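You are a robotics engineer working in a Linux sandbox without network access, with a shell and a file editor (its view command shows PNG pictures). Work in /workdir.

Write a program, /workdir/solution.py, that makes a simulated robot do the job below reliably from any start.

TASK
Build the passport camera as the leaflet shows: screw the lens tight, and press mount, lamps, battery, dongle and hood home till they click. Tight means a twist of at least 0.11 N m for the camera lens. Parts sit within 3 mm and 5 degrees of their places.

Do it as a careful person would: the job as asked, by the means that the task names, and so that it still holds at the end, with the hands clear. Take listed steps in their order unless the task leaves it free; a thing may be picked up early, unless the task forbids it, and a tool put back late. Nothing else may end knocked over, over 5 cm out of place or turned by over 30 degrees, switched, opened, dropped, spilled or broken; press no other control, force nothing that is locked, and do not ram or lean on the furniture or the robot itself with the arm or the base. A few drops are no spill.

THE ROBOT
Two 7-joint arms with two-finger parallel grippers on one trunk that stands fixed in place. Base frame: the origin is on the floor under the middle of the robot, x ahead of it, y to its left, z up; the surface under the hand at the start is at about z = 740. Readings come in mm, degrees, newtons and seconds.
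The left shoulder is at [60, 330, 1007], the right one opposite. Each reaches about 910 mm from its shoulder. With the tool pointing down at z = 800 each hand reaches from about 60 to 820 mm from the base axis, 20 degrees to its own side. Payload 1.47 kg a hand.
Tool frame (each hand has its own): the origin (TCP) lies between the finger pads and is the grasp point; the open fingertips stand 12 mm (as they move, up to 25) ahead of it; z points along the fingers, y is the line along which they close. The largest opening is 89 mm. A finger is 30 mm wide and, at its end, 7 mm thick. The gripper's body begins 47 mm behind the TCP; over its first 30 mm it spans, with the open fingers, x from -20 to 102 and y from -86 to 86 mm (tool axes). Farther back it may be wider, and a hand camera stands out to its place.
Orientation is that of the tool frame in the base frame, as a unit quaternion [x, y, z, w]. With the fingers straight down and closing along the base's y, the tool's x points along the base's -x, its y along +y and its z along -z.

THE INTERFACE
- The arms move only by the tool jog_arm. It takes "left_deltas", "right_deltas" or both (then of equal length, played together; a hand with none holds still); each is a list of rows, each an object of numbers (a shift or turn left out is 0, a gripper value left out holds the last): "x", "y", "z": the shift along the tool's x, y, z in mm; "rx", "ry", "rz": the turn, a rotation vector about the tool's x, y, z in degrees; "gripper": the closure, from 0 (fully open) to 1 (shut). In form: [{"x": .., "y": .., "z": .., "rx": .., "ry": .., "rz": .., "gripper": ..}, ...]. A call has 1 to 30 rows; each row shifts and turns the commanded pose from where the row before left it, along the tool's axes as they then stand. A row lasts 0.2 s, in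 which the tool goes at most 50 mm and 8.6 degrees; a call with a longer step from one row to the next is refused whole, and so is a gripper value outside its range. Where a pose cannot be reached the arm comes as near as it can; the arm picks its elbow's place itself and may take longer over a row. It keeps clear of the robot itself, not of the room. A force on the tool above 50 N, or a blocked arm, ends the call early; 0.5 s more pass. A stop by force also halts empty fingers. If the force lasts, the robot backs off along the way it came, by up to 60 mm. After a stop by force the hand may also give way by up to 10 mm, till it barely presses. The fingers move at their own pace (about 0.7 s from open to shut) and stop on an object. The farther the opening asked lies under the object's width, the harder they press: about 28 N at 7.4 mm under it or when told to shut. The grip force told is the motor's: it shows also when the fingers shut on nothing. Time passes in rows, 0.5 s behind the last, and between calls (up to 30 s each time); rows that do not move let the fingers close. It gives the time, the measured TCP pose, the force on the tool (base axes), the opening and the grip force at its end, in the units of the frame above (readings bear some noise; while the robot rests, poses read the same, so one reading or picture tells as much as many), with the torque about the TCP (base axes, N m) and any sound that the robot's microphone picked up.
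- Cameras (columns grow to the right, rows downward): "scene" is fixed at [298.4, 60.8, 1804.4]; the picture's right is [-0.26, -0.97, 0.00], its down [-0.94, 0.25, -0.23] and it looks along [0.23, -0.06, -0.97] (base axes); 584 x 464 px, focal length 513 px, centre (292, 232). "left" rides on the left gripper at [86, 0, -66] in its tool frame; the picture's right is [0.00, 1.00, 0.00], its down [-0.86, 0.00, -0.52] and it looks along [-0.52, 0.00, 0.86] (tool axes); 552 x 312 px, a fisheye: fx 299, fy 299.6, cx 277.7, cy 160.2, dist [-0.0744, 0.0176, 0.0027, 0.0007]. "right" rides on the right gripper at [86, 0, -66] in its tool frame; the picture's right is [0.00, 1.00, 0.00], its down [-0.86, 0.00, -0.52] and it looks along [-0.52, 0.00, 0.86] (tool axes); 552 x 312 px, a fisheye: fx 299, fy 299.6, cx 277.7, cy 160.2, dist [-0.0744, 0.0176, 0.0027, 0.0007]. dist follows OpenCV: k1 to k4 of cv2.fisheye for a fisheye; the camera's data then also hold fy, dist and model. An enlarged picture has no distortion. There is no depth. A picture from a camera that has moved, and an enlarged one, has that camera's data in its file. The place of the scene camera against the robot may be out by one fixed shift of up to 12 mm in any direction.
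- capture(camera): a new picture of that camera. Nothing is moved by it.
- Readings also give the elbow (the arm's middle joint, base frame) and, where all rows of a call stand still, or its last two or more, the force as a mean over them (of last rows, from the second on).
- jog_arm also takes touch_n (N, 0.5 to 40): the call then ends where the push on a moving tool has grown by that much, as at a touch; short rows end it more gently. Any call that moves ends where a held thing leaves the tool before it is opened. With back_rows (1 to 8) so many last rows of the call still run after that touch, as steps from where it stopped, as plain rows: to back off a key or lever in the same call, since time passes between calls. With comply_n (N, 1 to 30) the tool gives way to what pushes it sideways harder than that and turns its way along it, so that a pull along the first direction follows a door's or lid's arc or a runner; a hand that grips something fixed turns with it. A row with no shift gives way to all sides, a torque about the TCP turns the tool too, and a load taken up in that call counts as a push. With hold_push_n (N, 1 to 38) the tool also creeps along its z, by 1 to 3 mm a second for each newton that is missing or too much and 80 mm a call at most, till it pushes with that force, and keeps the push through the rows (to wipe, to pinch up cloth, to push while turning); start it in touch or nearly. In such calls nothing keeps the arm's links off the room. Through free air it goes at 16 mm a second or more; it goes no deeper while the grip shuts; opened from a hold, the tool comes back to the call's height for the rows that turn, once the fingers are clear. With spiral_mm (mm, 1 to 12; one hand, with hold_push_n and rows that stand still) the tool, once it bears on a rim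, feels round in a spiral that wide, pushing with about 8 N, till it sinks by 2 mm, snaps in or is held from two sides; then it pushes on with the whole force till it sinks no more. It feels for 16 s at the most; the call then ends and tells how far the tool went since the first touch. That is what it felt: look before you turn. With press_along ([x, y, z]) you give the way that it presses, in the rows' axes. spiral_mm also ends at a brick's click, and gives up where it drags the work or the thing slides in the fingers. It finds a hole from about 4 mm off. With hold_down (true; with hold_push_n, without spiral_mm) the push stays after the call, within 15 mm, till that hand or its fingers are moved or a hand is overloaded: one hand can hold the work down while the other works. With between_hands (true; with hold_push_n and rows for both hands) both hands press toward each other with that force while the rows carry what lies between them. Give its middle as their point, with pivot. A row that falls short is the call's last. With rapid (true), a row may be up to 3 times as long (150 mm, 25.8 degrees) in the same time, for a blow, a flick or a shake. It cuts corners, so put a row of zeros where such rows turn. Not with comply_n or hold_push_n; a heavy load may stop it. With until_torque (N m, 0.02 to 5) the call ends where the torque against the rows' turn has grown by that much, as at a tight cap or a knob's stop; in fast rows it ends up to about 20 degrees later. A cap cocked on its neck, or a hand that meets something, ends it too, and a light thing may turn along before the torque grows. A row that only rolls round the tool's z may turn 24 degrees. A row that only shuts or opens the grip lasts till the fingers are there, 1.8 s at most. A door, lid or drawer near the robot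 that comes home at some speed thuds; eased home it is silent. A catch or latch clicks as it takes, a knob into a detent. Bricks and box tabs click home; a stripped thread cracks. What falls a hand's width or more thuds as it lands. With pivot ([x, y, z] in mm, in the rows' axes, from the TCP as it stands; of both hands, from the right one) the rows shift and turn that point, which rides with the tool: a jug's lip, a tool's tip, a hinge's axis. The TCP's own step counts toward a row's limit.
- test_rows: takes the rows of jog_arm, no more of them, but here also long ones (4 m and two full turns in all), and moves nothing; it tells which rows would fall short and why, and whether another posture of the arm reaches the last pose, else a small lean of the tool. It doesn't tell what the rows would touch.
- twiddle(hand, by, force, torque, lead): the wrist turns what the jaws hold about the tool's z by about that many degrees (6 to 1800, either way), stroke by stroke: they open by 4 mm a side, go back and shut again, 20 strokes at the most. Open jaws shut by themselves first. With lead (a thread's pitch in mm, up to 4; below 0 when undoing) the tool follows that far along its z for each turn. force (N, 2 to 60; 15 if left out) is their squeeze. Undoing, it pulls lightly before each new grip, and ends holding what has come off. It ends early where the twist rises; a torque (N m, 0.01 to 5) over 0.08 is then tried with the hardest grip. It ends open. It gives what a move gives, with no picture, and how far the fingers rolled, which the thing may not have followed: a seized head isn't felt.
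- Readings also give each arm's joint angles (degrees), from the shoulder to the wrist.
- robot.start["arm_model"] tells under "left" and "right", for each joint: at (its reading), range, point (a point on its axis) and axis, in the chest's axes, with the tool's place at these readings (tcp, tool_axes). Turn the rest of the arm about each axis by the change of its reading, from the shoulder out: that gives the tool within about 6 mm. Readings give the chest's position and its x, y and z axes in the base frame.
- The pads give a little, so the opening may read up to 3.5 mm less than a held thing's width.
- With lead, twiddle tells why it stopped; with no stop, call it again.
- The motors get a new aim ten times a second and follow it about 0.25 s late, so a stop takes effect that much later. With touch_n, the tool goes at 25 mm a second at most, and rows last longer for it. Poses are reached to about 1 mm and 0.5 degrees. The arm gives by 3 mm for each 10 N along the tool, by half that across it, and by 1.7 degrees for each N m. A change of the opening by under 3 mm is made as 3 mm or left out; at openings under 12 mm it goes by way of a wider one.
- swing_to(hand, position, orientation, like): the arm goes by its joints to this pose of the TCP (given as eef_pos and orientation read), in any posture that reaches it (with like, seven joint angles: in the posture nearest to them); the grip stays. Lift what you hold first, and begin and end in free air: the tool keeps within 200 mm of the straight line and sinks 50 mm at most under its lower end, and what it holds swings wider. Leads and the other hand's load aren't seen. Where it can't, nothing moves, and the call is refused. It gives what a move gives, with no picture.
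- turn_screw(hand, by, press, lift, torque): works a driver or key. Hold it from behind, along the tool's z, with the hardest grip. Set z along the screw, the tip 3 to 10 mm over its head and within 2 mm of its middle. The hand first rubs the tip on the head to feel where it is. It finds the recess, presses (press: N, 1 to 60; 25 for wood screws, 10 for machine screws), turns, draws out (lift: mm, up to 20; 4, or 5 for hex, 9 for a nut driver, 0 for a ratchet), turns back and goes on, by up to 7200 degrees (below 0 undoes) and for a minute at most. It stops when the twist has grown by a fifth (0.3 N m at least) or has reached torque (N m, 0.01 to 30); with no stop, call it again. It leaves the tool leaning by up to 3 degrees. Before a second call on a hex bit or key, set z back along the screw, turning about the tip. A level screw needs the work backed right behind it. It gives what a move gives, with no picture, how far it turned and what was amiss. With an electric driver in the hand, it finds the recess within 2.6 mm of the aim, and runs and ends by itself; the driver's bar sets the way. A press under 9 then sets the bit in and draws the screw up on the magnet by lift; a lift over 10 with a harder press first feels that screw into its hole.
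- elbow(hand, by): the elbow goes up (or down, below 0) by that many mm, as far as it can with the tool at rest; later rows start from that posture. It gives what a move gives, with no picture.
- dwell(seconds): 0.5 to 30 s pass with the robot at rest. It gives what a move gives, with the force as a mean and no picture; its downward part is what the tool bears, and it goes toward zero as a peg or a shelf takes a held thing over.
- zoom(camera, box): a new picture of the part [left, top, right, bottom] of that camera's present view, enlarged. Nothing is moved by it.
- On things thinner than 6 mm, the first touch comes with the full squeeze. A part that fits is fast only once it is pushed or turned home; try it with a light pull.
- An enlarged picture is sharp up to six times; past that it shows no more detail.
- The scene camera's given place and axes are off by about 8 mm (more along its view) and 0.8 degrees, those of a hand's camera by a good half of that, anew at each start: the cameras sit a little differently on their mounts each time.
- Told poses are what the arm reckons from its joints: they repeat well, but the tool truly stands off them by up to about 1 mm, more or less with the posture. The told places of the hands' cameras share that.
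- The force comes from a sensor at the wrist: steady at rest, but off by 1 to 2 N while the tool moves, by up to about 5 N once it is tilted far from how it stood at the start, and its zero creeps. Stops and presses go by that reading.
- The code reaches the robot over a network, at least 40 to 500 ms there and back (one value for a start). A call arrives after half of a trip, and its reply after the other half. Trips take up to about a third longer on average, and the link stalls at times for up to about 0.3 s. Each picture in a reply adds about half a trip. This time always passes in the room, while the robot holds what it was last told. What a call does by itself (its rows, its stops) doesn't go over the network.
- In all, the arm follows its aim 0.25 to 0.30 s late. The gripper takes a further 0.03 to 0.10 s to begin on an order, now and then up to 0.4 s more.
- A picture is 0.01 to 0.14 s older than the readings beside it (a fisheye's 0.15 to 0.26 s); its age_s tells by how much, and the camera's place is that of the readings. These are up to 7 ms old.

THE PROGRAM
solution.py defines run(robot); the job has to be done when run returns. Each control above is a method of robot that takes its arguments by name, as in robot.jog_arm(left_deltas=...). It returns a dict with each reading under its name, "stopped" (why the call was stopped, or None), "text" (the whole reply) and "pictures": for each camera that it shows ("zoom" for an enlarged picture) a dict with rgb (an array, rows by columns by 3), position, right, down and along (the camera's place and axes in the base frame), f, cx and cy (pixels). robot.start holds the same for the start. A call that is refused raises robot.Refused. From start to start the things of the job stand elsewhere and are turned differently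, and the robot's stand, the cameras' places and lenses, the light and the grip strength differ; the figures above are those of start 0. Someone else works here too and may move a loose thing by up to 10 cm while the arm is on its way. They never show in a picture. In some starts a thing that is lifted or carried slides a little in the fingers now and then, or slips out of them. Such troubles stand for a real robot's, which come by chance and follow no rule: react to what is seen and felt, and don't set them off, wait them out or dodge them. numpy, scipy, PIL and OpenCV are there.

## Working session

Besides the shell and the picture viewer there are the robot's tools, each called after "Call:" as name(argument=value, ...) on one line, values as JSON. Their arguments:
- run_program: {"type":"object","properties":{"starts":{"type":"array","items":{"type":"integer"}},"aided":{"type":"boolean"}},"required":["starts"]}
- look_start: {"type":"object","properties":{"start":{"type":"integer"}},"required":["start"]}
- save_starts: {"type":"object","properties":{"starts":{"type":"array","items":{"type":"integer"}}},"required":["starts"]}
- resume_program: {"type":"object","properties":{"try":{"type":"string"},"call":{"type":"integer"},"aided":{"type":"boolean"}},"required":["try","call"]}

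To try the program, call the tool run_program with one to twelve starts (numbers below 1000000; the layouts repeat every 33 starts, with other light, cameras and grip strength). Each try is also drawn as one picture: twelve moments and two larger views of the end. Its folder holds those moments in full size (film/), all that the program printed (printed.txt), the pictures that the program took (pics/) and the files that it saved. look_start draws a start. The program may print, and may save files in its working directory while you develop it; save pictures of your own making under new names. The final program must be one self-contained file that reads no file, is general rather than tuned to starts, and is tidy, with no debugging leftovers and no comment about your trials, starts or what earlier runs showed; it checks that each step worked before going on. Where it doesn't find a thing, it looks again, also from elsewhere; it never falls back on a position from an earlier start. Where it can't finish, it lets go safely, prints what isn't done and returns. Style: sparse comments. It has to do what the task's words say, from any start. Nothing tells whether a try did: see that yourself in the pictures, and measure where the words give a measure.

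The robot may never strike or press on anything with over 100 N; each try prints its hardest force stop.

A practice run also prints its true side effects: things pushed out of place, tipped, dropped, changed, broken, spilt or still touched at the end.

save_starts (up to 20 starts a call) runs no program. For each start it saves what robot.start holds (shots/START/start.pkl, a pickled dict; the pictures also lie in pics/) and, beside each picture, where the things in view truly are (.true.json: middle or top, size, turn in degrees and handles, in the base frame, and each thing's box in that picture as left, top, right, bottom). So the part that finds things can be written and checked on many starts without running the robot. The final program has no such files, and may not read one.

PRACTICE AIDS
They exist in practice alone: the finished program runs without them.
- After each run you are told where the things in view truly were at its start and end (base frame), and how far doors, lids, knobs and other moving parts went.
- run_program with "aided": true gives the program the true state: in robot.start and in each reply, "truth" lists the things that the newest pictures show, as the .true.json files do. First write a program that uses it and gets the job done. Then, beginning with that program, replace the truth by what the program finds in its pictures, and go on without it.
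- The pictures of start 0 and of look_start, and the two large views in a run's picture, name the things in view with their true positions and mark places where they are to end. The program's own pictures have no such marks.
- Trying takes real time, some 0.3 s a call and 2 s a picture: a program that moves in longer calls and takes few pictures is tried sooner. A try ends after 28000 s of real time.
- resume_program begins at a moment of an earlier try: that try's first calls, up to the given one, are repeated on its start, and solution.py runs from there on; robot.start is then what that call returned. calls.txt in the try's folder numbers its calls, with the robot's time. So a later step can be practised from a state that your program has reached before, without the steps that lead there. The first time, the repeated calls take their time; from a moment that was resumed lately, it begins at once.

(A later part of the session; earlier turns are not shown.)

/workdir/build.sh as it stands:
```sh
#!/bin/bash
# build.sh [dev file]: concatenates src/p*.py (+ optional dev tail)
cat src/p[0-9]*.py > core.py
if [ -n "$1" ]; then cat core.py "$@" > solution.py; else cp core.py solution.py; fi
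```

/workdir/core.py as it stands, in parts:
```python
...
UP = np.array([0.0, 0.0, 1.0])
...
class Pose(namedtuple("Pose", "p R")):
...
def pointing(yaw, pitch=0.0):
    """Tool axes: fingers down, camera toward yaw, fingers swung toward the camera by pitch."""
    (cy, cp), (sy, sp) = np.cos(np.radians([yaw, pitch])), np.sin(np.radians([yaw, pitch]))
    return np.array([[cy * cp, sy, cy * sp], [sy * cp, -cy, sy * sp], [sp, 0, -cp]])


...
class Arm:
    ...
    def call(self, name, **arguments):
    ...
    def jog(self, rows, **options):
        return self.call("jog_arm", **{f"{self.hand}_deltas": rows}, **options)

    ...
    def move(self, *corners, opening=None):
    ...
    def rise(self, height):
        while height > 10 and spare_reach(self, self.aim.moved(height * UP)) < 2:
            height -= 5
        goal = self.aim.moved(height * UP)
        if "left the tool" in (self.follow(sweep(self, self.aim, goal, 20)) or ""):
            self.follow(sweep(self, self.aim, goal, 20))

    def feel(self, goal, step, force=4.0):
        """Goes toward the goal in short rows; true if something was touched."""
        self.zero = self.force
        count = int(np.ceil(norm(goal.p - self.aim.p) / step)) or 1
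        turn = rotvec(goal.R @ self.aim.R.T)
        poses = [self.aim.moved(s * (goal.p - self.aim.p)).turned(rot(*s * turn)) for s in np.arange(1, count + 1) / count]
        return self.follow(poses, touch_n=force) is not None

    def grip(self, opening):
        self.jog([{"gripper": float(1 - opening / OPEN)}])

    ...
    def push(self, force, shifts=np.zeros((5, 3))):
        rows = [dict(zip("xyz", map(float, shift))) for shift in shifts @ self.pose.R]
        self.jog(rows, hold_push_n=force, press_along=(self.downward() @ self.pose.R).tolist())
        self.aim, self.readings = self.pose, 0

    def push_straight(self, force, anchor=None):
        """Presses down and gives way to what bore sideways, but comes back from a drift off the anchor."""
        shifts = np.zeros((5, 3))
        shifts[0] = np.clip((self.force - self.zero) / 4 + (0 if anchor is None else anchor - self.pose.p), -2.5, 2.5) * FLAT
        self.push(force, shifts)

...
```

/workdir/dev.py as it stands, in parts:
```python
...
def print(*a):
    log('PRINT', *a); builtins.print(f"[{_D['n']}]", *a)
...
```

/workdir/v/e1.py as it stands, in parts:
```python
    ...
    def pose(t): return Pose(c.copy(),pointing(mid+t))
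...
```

```bash
cd /workdir && tail -1 runs/032_start6/calls.txt; cat > v/expA.py <<'EOF'


def run(robot):
    arm = Arm(robot, "right", Counter())
    def st(tag, r):
        print(tag, np.round(arm.pose.p, 1), arm.width, arm.force, re.findall("heard:.*", r["text"]), r["stopped"], [(t['name'][5:], t['foot_top_z'], t['tilt'], t['yaw']) for t in r.get('truth', []) if t['name'] in ('lens mount', 'sensor board', 'lens filter')])
    c = np.array([683.9, -10.2, 810.0])
    arm.move(Pose(c + 50 * UP, pointing(15)), opening=56)
    arm.feel(Pose(c, pointing(15)), 4, 5)
    st('grip', arm.jog([{"gripper": 1.0}]))
    for k in range(3):
        st('up', arm.jog([{"z": -1.5}, {}, {}]))
    arm.aim = arm.pose
    arm.rise(25)
    r = arm.call('capture', camera='right')
    st('cap', r)
    print([t for t in r['truth'] if t['name'] in ('lens mount', 'sensor board')])
    arm.call('zoom', camera='right', box=[180, 100, 380, 300])
EOF
./build.sh v/expA.py
```

```text
424 784.9 s dwell
```

Call:
resume_program(try="032_start6", call=424, aided=true)

```text
start 6: the program ran to its end; ended at 797 s after 10 calls; force stops 0; side effects: pc lens is still touched; picture: runs/033_start6/film.png
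truly, at the start (base frame, mm): camera housing middle [684.0, -40.0, 760.0], turned -90.0 degrees; sensor board middle [626.0, 175.0, 756.0], turned -77.0 degrees; lens filter middle [424.0, 161.0, 745.0], turned 13.0 degrees; lens mount middle [725.0, 289.0, 747.0], turned -70.0 degrees; camera lens middle [538.0, 70.0, 762.0], turned 44.0 degrees; lens hood middle [833.0, 272.0, 752.0], turned -152.0 degrees; iris emitter middle [789.0, -99.0, 750.0], turned -22.0 degrees; flash pod middle [535.0, -149.0, 750.0], turned -25.0 degrees; flash pod middle [665.0, -236.0, 750.0], turned -12.0 degrees; flash pod middle [593.0, -405.0, 750.0], turned 87.0 degrees; iris emitter middle [742.0, -248.0, 750.0], turned 12.0 degrees; flash pod middle [782.0, -203.0, 750.0], turned 177.0 degrees; flash pod middle [661.0, -395.0, 750.0], turned -94.0 degrees; flash pod middle [762.0, -444.0, 750.0], turned -41.0 degrees; camera battery middle [546.0, -31.0, 751.0], turned -19.0 degrees; signing dongle middle [556.0, -321.0, 746.0], turned -37.0 degrees
truly, at the end (base frame, mm): camera housing middle [684.0, -40.0, 760.0], turned -90.0 degrees; sensor board middle [684.0, -10.0, 772.0], turned -90.0 degrees; lens mount middle [685.0, -10.0, 807.0], turned -90.0 degrees; camera lens middle [685.0, -10.0, 833.0], turned 30.0 degrees; lens hood middle [833.0, 272.0, 752.0], turned -152.0 degrees; iris emitter middle [684.0, -70.0, 777.0], turned -22.0 degrees; flash pod middle [624.0, -10.0, 777.0], turned -25.0 degrees; flash pod middle [726.0, -52.0, 777.0], turned 2.0 degrees; flash pod middle [642.0, 32.0, 777.0], turned 131.0 degrees; iris emitter middle [684.0, 50.0, 777.0], turned 42.0 degrees; flash pod middle [744.0, -10.0, 777.0], turned -169.0 degrees; flash pod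 middle [642.0, -52.0, 777.0], turned -65.0 degrees; flash pod middle [726.0, 32.0, 777.0], turned 5.0 degrees; camera battery middle [714.0, -128.0, 777.0], turned -90.0 degrees; signing dongle middle [639.0, -128.0, 788.0], turned 90.0 degrees; leaflet middle [926.0, -39.0, 873.0], turned -92.0 degrees
grip [683.2 -10.4 810.4] 41.5 [-0.2  0.3  0. ] [] None [('r board', [766.0, 777.0], 0, -90.0), ('mount', [770.0, 784.0], 0, -89.0)]
up [683.3 -10.5 811.8] 41.5 [-0.2  0.3 -1.5] [] None [('r board', [766.0, 777.0], 0, -90.0), ('mount', [772.0, 786.0], 0, -90.0)]
up [683.1 -10.3 813.3] 41.5 [-0.4  0.3 -1.9] [] None [('r board', [766.0, 777.0], 0, -90.0), ('mount', [773.0, 787.0], 0, -90.0)]
up [683.2 -10.6 814.5] 41.5 [-0.3  0.4 -1.8] [] None [('r board', [766.0, 777.0], 0, -90.0), ('mount', [774.0, 788.0], 0, -90.0)]
cap [683.6 -10.5 840. ] 41.5 [-0.3  0.5 -1.9] [] None [('r board', [766.0, 777.0], 0, -90.0), ('mount', [800.0, 814.0], 0, -90.0)]
[{'name': 'sensor board', 'centre': [684.0, -10.0, 772.0], 'size': [52.0, 52.0, 12.0], 'yaw': -90.0, 'tilt': 0, 'foot_top_z': [766.0, 777.0]}, {'name': 'lens mount', 'centre': [685.0, -10.0, 807.0], 'size': [52.0, 52.0, 14.0], 'yaw': -90.0, 'tilt': 0, 'foot_top_z': [800.0, 814.0]}]
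```

```bash
cd /workdir && tail -1 runs/033_start6/calls.txt; cat > v/expA.py <<'EOF'


def run(robot):
    arm = Arm(robot, "right", Counter())
    def st(tag):
        r = arm.call('dwell', seconds=0.5)
        print(tag, np.round(arm.pose.p, 1), arm.width, arm.force, dict(arm.sounds), [(t['name'][5:], t['centre'], t['tilt'], t['yaw']) for t in r.get('truth', []) if t['name'] in ('lens mount',)])
    c = np.array([683.2, -10.4, 810.4])
    arm.move(Pose(c + 15 * UP, arm.aim.R))
    arm.feel(Pose(c - 2 * UP, arm.aim.R), 1.5)
    arm.push(5)
    anchor = arm.pose.p
    for f in (10, 18, 24):
        arm.push_straight(f, anchor)
        st(f)
        if arm.sounds: break
    arm.push(2)
    arm.grip(45)
    st('open')
    if arm.sounds: return
    arm.rise(8)
    arm.move(Pose(c + 8 * UP, pointing(0)), opening=45)
    arm.feel(Pose(c - 15 * UP, arm.aim.R), 1.5)
    arm.push(5)
    anchor = arm.pose.p
    for f in (10, 18, 24, 30):
        arm.push_straight(f, anchor)
        st(f)
        if arm.sounds: break
    arm.push(2)
    arm.rise(55)
    st('end')
EOF
./build.sh v/expA.py
```

```text
434 797.2 s zoom
```

Call:
resume_program(try="033_start6", call=434, aided=true)

```text
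start 6: the program ran to its end; ended at 837 s after 26 calls; force stops 0; side effects: none; picture: runs/034_start6/film.png
truly, at the start (base frame, mm): camera housing middle [684.0, -40.0, 760.0], turned -90.0 degrees; sensor board middle [626.0, 175.0, 756.0], turned -77.0 degrees; lens filter middle [424.0, 161.0, 745.0], turned 13.0 degrees; lens mount middle [725.0, 289.0, 747.0], turned -70.0 degrees; camera lens middle [538.0, 70.0, 762.0], turned 44.0 degrees; lens hood middle [833.0, 272.0, 752.0], turned -152.0 degrees; iris emitter middle [789.0, -99.0, 750.0], turned -22.0 degrees; flash pod middle [535.0, -149.0, 750.0], turned -25.0 degrees; flash pod middle [665.0, -236.0, 750.0], turned -12.0 degrees; flash pod middle [593.0, -405.0, 750.0], turned 87.0 degrees; iris emitter middle [742.0, -248.0, 750.0], turned 12.0 degrees; flash pod middle [782.0, -203.0, 750.0], turned 177.0 degrees; flash pod middle [661.0, -395.0, 750.0], turned -94.0 degrees; flash pod middle [762.0, -444.0, 750.0], turned -41.0 degrees; camera battery middle [546.0, -31.0, 751.0], turned -19.0 degrees; signing dongle middle [556.0, -321.0, 746.0], turned -37.0 degrees
truly, at the end (base frame, mm): camera housing middle [684.0, -40.0, 760.0], turned -90.0 degrees; sensor board middle [684.0, -10.0, 772.0], turned -90.0 degrees; lens mount middle [684.0, -10.0, 777.0], turned -90.0 degrees; camera lens middle [684.0, -10.0, 804.0], turned 30.0 degrees; lens hood middle [833.0, 272.0, 752.0], turned -152.0 degrees; iris emitter middle [684.0, -70.0, 777.0], turned -22.0 degrees; flash pod middle [624.0, -10.0, 777.0], turned -25.0 degrees; flash pod middle [726.0, -52.0, 777.0], turned 2.0 degrees; flash pod middle [642.0, 32.0, 777.0], turned 131.0 degrees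; iris emitter middle [684.0, 50.0, 777.0], turned 42.0 degrees; flash pod middle [744.0, -10.0, 777.0], turned -169.0 degrees; flash pod middle [642.0, -52.0, 777.0], turned -65.0 degrees; flash pod middle [726.0, 32.0, 777.0], turned 5.0 degrees; camera battery middle [714.0, -128.0, 777.0], turned -90.0 degrees; signing dongle middle [639.0, -128.0, 788.0], turned 90.0 degrees; leaflet middle [926.0, -39.0, 873.0], turned -92.0 degrees
10 [682.5 -10.4 811.6] 41.5 [0.1 0.1 8.8] {} [('mount', [684.0, -10.0, 778.0], 0, -90.0)]
18 [682.9 -10.5 811.3] 41.5 [-1.9 -0.8 17. ] {} [('mount', [684.0, -10.0, 778.0], 1, -90.0)]
24 [682.2 -10.8 811. ] 41.5 [-0.3 -0.3 22.4] {} [('mount', [684.0, -10.0, 778.0], 1, -90.0)]
open [682.5 -10.6 811.7] 45.6 [-0.2  0.3  0. ] {} [('mount', [684.0, -10.0, 778.0], 0, -90.0)]
10 [683.6 -10.4 802.8] 42.5 [-1.4 -0.6 11.2] {} [('mount', [684.0, -10.0, 778.0], 0, -90.0)]
18 [683.2 -11.1 802.4] 42.5 [-0.1  0.4 17.8] {} [('mount', [684.0, -10.0, 778.0], 1, -90.0)]
24 [682.9 -11.2 802. ] 44.9 [-0.9 -0.3  1.5] {'snap': 1} [('mount', [684.0, -10.0, 777.0], 0, -90.0)]
end [683.1 -11.1 855.4] 44.9 [ 0.   0.3 -0.1] {'snap': 1} [('mount', [684.0, -10.0, 777.0], 0, -90.0)]
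```

```bash
cd /workdir && wc -l src/* && cat src/p7*
```

```text
   83 src/p1_base.py
  159 src/p2_shapes.py
  287 src/p3_vision.py
  343 src/p4_world.py
  269 src/p5_plan.py
  203 src/p6_arm.py
  416 src/p7_task.py
 1760 total


# ---------------------------------------------------------------- the job

class Job:
    def __init__(self, robot):
        self.sounds = Counter()
        self.arms = [Arm(robot, hand, self.sounds) for hand in HANDS]
        self.world = World()
        self.rounds = 0
        self.pending = None
        self.retried = []
        self.silent = []

    # ---- getting about

    def travel(self, arm, goal, opening=None):
        for other in self.arms:
            if other is not arm and other.aim.p[1] * SIDE[other.hand] < 200 + max(goal.p[1] * SIDE[other.hand], 60):
                self.park(other)
        self.cross(arm, goal, opening)

    def cross(self, arm, goal, opening=None):
        """Goes to the goal, by way of the usual posture if need be."""
        if not (arm.contorted and norm(goal.p - arm.aim.p) > 80):
            with suppress(Shortfall):
                return self.fly(arm, goal, opening)
        rest = np.array([520, 280 * SIDE[arm.hand], 1000.0])
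        try:
            self.fly(arm, Pose(rest, arm.aim.R if arm.wrist_flipped else pointing(yaw_pitch(arm.aim.R)[0])))
        except Shortfall:
            arm.rise(rest[2] - arm.pose.p[2])
        with suppress(Setback):
            arm.swing(Pose(rest, pointing(0)))
        self.fly(arm, goal, opening)

    def fly(self, arm, goal, opening=None):
        points = hand_points(round(max(arm.width, opening or 0)))
        if arm.held:
            outline_points = arm.held.pose(POINTS[arm.held.kind][::3])
            points = np.vstack([points, np.c_[outline_points, np.zeros(len(outline_points))]])
        corners = route(arm, arm.aim, goal, points, self.world.obstacles())
        if opening is not None and norm(corners[0].p - arm.aim.p) > 3 and arm.aim.p[2] < TABLE + 100:
            arm.move(corners.pop(0))
        arm.move(*corners, opening=opening)

    def park(self, arm):
        side = SIDE[arm.hand]
        if arm.aim.p[1] * side < 520 or arm.aim.p[0] > 400:
            self.cross(arm, Pose(np.array([330, 530 * side, 960.0]), pointing(30 * side)))

    def stations(self, arm):
        """The poses to look over the table from; others in each round."""
        shift = [(0, 0), (25, -70), (-25, 60), (10, -120)][self.rounds % 4]
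        return [Pose(np.array([x, y * SIDE[arm.hand], 1080.0]), pointing(0, 31 if x < 600 else 36))
                for x, y in np.add([(380, 230), (530, 290), (670, 230)], shift)]

    def prepare(self):
        arms = [arm for arm in self.arms if arm.offset is None]
        for arm in sorted(arms, key=lambda arm: -arm.pose.p[1] * SIDE[arm.hand]):
            arm.swing(self.stations(arm)[0])
        for arm in arms:
            arm.calibrate()

    def survey(self):
        views = []
        for arm in self.arms:
            stations, own = self.stations(arm), []
            if self.world.housing:
                self.travel(arm, stations[0], OPEN)
            for pose in stations:
                arm.move(pose, opening=OPEN)
                own.append(arm.look())
            if arm.gain is None:
                arm.gain = white_balance(own)
                for view in own:
                    view.balance(arm.gain)
            views += own
        self.world.update(views)

    # ---- taking a part

    def choose(self, thing, place, takers):
        """A plan to seat the thing, or to set it down at a better spot first; and whether it seats."""
        world = self.world
        seat = world.housing @ at(*place)
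        if not (toppled(thing.kind, thing.pose.R) or thing.leaning):
            direct = plan_seating(takers, thing, seat, world)
            if direct is None or direct.cost > 13:
                relay = plan_relay(self.arms, takers, thing, seat, world)
                if relay and (direct is None or relay.cost + 1 < direct.cost):
                    return relay, False
            if direct:
                return direct, True
        return plan_rescue(reachable_grips(takers, thing, world, rescue_grips), thing, world), False

    def examine(self, arm, thing):
        """Finds from close by how the thing lies; true if that took looks from other sides too."""
        world, views, guesses = self.world, [], []
        middle, start = thing.middle, arm.aim
        for turn in (0, 100, -100, 55, -55, 30, -30):
            if turn:
                pose = at(*middle, turn) @ at(*-middle) @ start
                if strain(arm, pose, arm.width, near(world.obstacles(), middle), 0) == np.inf:
                    continue
                self.cross(arm, pose)
            views.append(arm.look(middle, 0.5 * np.ptp(POINTS[thing.kind], axis=0).max() + 30))
            found = world.guesses(views[-1], thing)
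            guesses += found
            clear = found[0].plain and all(found[0].score - rival.score > 0.1 for rival in found[1:])
            if clear and not turn or len(views) == 3 or max(guess.score for guess in guesses) < 0.3:
                break
        world.settle(thing, views, guesses)
        return len(views) > 1

    def drag(self, thing):
        """Draws a thing that can't be gripped where it lies into free room, with the fingertips on its top."""
        top = np.append(thing.middle[:2], thing.pose(POINTS[thing.kind])[:, 2].max())
        plan = plan_touch(self.arms, top, 0, self.world, thing)
        if plan:
            arm = plan.arm
            self.travel(arm, plan.grip.moved(15 * UP), 0)
            if arm.feel(plan.grip.moved((thing.bottom - top[2] - 2) * UP), 2):
                arm.push(4, np.tile(way_out(self.world, thing) / 12, (12, 1)))
            arm.rise(35)

    def take(self, thing, place):
        """Grips the thing; returns the plan and whether that leads to the seat."""
        world = self.world
        plan = (None if toppled(thing.kind, thing.pose.R) else self.choose(thing, place, self.arms)[0]) or plan_touch(self.arms, thing.middle + 15 * UP, 40, world, thing)
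        if plan is None:
            raise Setback(f"the {thing.kind} is out of reach")
        for _ in range(3):
            arm = plan.arm
            self.travel(arm, plan.grip.moved(LOOK_RISE * UP), plan.opening)
            thorough = self.examine(arm, thing)
            plan, seats = self.choose(thing, place, [arm])
            if plan is None:
                plan, seats = self.choose(thing, place, [other for other in self.arms if other is not arm])
            if plan is None:
                self.drag(thing)
                raise Setback(f"there was no room to take the {thing.kind}")
            above = plan.grip.moved(LOOK_RISE * UP)
            if plan.arm is arm and (thorough or norm(above.p - arm.aim.p) < 14 and norm(rotvec(above.R @ arm.aim.R.T)) < 20):
                break
        arm = plan.arm
        self.travel(arm, above, plan.opening)
        if arm.feel(plan.grip, 4, 5):
            if arm.pose.p[2] > plan.grip.p[2] + 3:
                arm.failed.append(plan.grip)
                if sum(norm(pose.p - plan.grip.p) < 30 for pose in arm.failed) > 1:
                    arm.rise(35)
                    self.drag(thing)
                raise Setback(f"the fingers met something over the {thing.kind}")
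            arm.follow([arm.aim.moved(1.5 * UP)])
        arm.grip(plan.width - 8)
        if abs(arm.width - plan.width) > 1.6:
            arm.failed.append(plan.grip)
            arm.grip(plan.opening)
            raise Setback(f"the fingers missed the {thing.kind}")
        arm.held = Thing(thing.kind, centred(arm.pose, thing))
        world.loose.remove(thing)
        return plan, seats

    def set_down(self, arm, goal):
        """Lowers the held thing onto the table and lets go."""
        tool = goal @ arm.held.pose.inv()
        self.travel(arm, tool.moved(30 * UP))
        if not arm.feel(tool.moved(10 * UP), 4, 5):
            arm.feel(tool.moved(-3 * UP), 1.5)
        kind = arm.held.kind
        self.world.loose.append(Thing(kind, standing(kind, squared(kind, goal.R, UP), Thing(kind, goal).middle, TABLE)))
        arm.release(14)
        arm.rise(35)

    def put_aside(self, arm):
        thing = Thing(arm.held.kind, arm.aim @ arm.held.pose)
        plan = plan_rescue([Plan(0, arm, arm.aim, arm.width, arm.width, None)], thing, self.world)
        if plan is None:
            raise Setback("no room to set the part down")
        self.set_down(arm, plan.goal)

    def empty_hands(self):
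        for arm in self.arms:
            if arm.pose.p[2] < TABLE + 150:
                arm.rise(25)
            try:
                if arm.held:
                    self.put_aside(arm)
            except Setback:
                if arm.held:
                    arm.feel(arm.aim.moved((TABLE - 3 - Thing(arm.held.kind, arm.aim @ arm.held.pose).bottom) * UP), 2)
                    arm.release(14)
                arm.rise(35)

    # ---- seating a part

    def clicks_due(self):
        return sum(kind in CLICKING for kind, _ in self.world.seated) - len(self.silent)

    def sight(self, arm, place):
        """With the part over its seat: finds it in the fingers and gives the pose that it is to take."""
        world, kind = self.world, arm.held.kind
        view = arm.look(world.housing(place) + (PARTS[kind].rim + 8) * UP, 62)
        spread = [2, 0.4, 1, 0.3, 0.2 if kind == "dongle" else 2, 0.3]
        held, share = refit(view, kind, view.tool @ arm.held.pose, spread, axes=view.tool.R,
                            behind=world.pieces(world.assembly()) + view.front)
        if share < 0.2:
            raise Setback(f"the {kind} has shifted in the fingers")
        arm.held.pose = view.tool.inv() @ held
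        seat = world.find_seat(view, place, PARTS[kind].base, Thing(kind, held).pieces())
        if is_round(kind):
            return Pose(seat.p, rot(*np.degrees(np.cross(held.R[:, 2], UP))) @ held.R)
        return Pose(seat.p, seat.R if seat.R[:, 0] @ held.R[:, 0] > 0 else seat.R @ rot(z=180))

    def lower(self, arm, home, radius):
        """Lowers the held part toward this pose of the tool and feels round; true once it is in its seat."""
        kind = arm.held.kind
        part, clicks = PARTS[kind], arm.clicks + (kind in CLICKING)

        def higher_than(height):
            return not (kind in CLICKING and arm.clicks >= clicks) and arm.pose.p[2] - home.p[2] > height

        arm.move(home.moved((part.rim + 7) * UP))
        if kind == "lens":
            # A lens that meets its thread while gripped pries the mount loose, so it is let go just before.
            if arm.feel(home.moved(part.drop * UP), 1.5) and higher_than(part.drop + 0.5):
                arm.push(4)
                arm.rub(radius)
            return not higher_than(part.rim + 2)
        arm.feel(home.moved(-3 * UP), 1.5)
        arm.push(5)
        if higher_than(part.catch + 1.2):
            arm.push_straight(4)
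            arm.rub(radius)
        arm.push_straight(8)
        arm.push_home(home, clicks, *(14, 20) if kind in CLICKING else ())
        return not higher_than((part.rim + part.catch) / 2) or arm.enclosed()

    def insert(self, arm, goal, place):
        """Brings the held part into its seat."""
        kind = arm.held.kind
        rim = PARTS[kind].rim
        for radius in (2, 2.5, 3.5, 4):
            self.travel(arm, (goal @ arm.held.pose.inv()).moved(max(rim + 11, 52 - place[2]) * UP))
            goal = self.sight(arm, place)
            home = goal @ arm.held.pose.inv()
            if self.lower(arm, home, radius):
                return
            # It stood on the rim, which tells how far it has slid in the fingers.
            slide = np.clip(arm.pose.p[2] - home.p[2] - rim - 1.5, 0, 6)
            arm.held.pose = arm.held.pose.moved(-slide * arm.pose.R[2])
            arm.rise(10)
        raise Setback(f"the {kind} does not go into its seat")

    def draw_near(self, arm):
        """With the board on its pins: draws the housing closer if no hand could stand upright over the lens."""
        lens = Pose(self.world.housing([*CENTRE, 90]), pointing(0))
        best = max(self.arms, key=lambda arm: spare_reach(arm, lens))
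        lack, way = 18 - spare_reach(best, lens), (best.shoulder - lens.p) * FLAT
        if lack > 0:
            start = arm.pose.p
            arm.feel(arm.aim.moved(min(lack + 8, 40) * way / norm(way)), 2, 25)
            self.world.housing = self.world.housing.moved((arm.pose.p - start) * FLAT)
            arm.push_straight(2)

    def bring(self, kind, place):
        """Fetches a part, by way of a better spot if need be, and lets it go in its seat."""
        world = self.world
        for _ in range(4):
            things = [t for t in world.loose if t.kind == kind]
            if not things:
                raise Setback(f"no {kind} is in sight")
            thing = max(things, key=lambda t: t.middle[0] + 1000 * min(t.score, 0.3) + 10 * world.level(t.middle))
            world.letdowns.append(copy(thing))
            plan, seats = self.take(thing, place)
            world.letdowns.pop()
            if seats:
                break
            self.set_down(plan.arm, plan.goal)
        else:
            raise Setback(f"the {kind} cannot be brought to its seat")
        arm = plan.arm
        self.insert(arm, plan.goal, place)
        if kind == "board":
            self.draw_near(arm)
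        world.seated.append((kind, place))
        self.pending = kind, place
        arm.release(7)
        arm.rise(TABLE + place[2] + POINTS[kind][:, 2].max() + 18 - (arm.pose.p[2] - tip(arm.width)))

    # ---- making it fast

    def press(self, kind, place, hard=False):
        """Presses a part with the fingertips till all has clicked; gives how far above home it then stands."""
        world, part = self.world, PARTS[kind]
        opening, face = part.press
        seat = world.housing(place)
        plan = plan_touch(self.arms, seat + face * UP, opening, world)
        if plan is None:
            raise Setback(f"no way to press the {kind}")
        arm = plan.arm
        self.travel(arm, plan.grip.moved(25 * UP), opening)
        home = plan.grip.moved((world.find_seat(arm.look(seat, 85), place, None).p - seat) * FLAT)
        arm.move(home.moved((part.rim + 5) * UP))
        if arm.feel(home.moved(-4 * UP), 1.5):
            arm.push(5)
            if arm.pose.p[2] - home.p[2] > part.catch + 1.5 and kind not in CLICKING:
                arm.rub(3)
        height = arm.pose.p[2] - home.p[2]
        if -2.5 < height < part.rim + 1.5:
            arm.push_home(home, self.clicks_due(), 10, 18, 24, 28, 32, 35, 38, 38)
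            if hard and arm.clicks < self.clicks_due() and arm.pose.p[2] > home.p[2] - 1.5:
                arm.shove()
            height = max(arm.pose.p[2] - home.p[2], 0)
        arm.rise(25)
        if not -2.5 < height < (part.rim + 3 if kind == "lens" else (part.rim + part.catch) / 2):
            self.unseat(kind, place)
        return height

    def unseat(self, kind, place):
        self.world.seated.remove((kind, place))
        self.pending = None
        raise Setback(f"the {kind} is not in its seat")

    def screw(self, place):
        """Screws the lens with a light, well centred grip, which spares the mount; true once it is tight."""
        centre = self.world.housing([*CENTRE, 70])
        arm = min(self.arms, key=lambda arm: norm(arm.aim.p - centre) - 200 * min(spare_reach(arm, Pose(centre + 25 * UP, pointing(0))), 5))
        outward = bearing(centre - arm.shoulder)
        self.travel(arm, Pose(centre + 50 * UP, pointing(outward - 45)), 56)
        centre[:2] = self.world.find_seat(arm.look(centre, 62), place, "lens").p[:2]
        arm.move(Pose(centre + 45 * UP, pointing(outward - 45)))
        if arm.feel(Pose(centre, pointing(outward - 45)), 4, 5):
            raise Setback("the fingers met something beside the lens")
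        for turn in (-45, 45):
            arm.move(Pose(centre, pointing(outward + turn)), opening=54)
            arm.grip(0)
            across_pads = arm.pose.R[:, 1] * FLAT
            centre = centre + across_pads * (across_pads @ (arm.pose.p - centre))
            arm.grip(54)
        for _ in range(5):
            arm.move(Pose(centre, pointing(outward + 45)), opening=54)
            tight = arm.twiddle(600, 0.18)
            if tight:
                break
        arm.rise(55)
        return tight

    def fasten(self, kind, place):
        """Sees to it that the part last brought is home, and that all before it still are."""
        if kind not in CLICKING:
            self.press(kind, place)
        if kind == "lens":
            tight, down = self.screw(place), self.press(kind, place) < 2
            if not (tight or down):
                self.unseat(kind, place)
            if not (tight and down):
                raise Setback("the lens is not screwed tight")
        stack = [step for step in self.world.seated if step[1][:2] == CENTRE]
        others = [step for step in self.world.seated if step not in stack[:-1] and self.sounds["pop"]]
        others.sort(key=lambda step: norm(np.subtract(step[1], place)))
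        for rank, step in enumerate([(kind, place)] * 2 + others):
            if self.arms[0].clicks >= self.clicks_due():
                return
            self.press(*step, hard=rank == 1)
        if self.arms[0].clicks < self.clicks_due() and kind in CLICKING and (kind, place) not in self.retried:
            self.retried.append((kind, place))
            self.unseat(kind, place)
        self.silent += [kind if kind in CLICKING else "mount"] * (self.clicks_due() - self.arms[0].clicks)

    # ---- the whole

    def remaining(self):
        """The parts still to go on, step by step."""
        return [[self.pending]] * bool(self.pending) + self.world.steps_left()

    def install(self):
        step = max(self.remaining()[0], key=lambda item: self.world.housing(item[1])[0])
        if not self.pending:
            self.bring(*step)
        self.fasten(*step)
        self.pending = None

    def build(self):
        setbacks = 0
        while self.remaining() and setbacks < 7 and self.rounds < 30:
            try:
                self.empty_hands()
                self.prepare()
                self.survey()
                while self.remaining():
                    self.install()
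                    setbacks = 0
            except (Setback, ValueError, cv2.error) as setback:
                print(f"Looking again: {setback}")
                setbacks += 1
            self.rounds += 1

    def finish(self):
        self.empty_hands()
        for arm in self.arms:
            try:
                if self.world.housing:
                    self.park(arm)
            except Setback:
                arm.rise(100)
        undone = [f"fit the {kind}" for step in self.remaining() for kind, _ in step]
        undone += [f"click the {kind} home" for kind in self.silent]
        print("Not done: " + ", ".join(undone) if undone else "The camera is built.")


def run(robot):
    job = Job(robot)
    job.build()
    job.finish()
```

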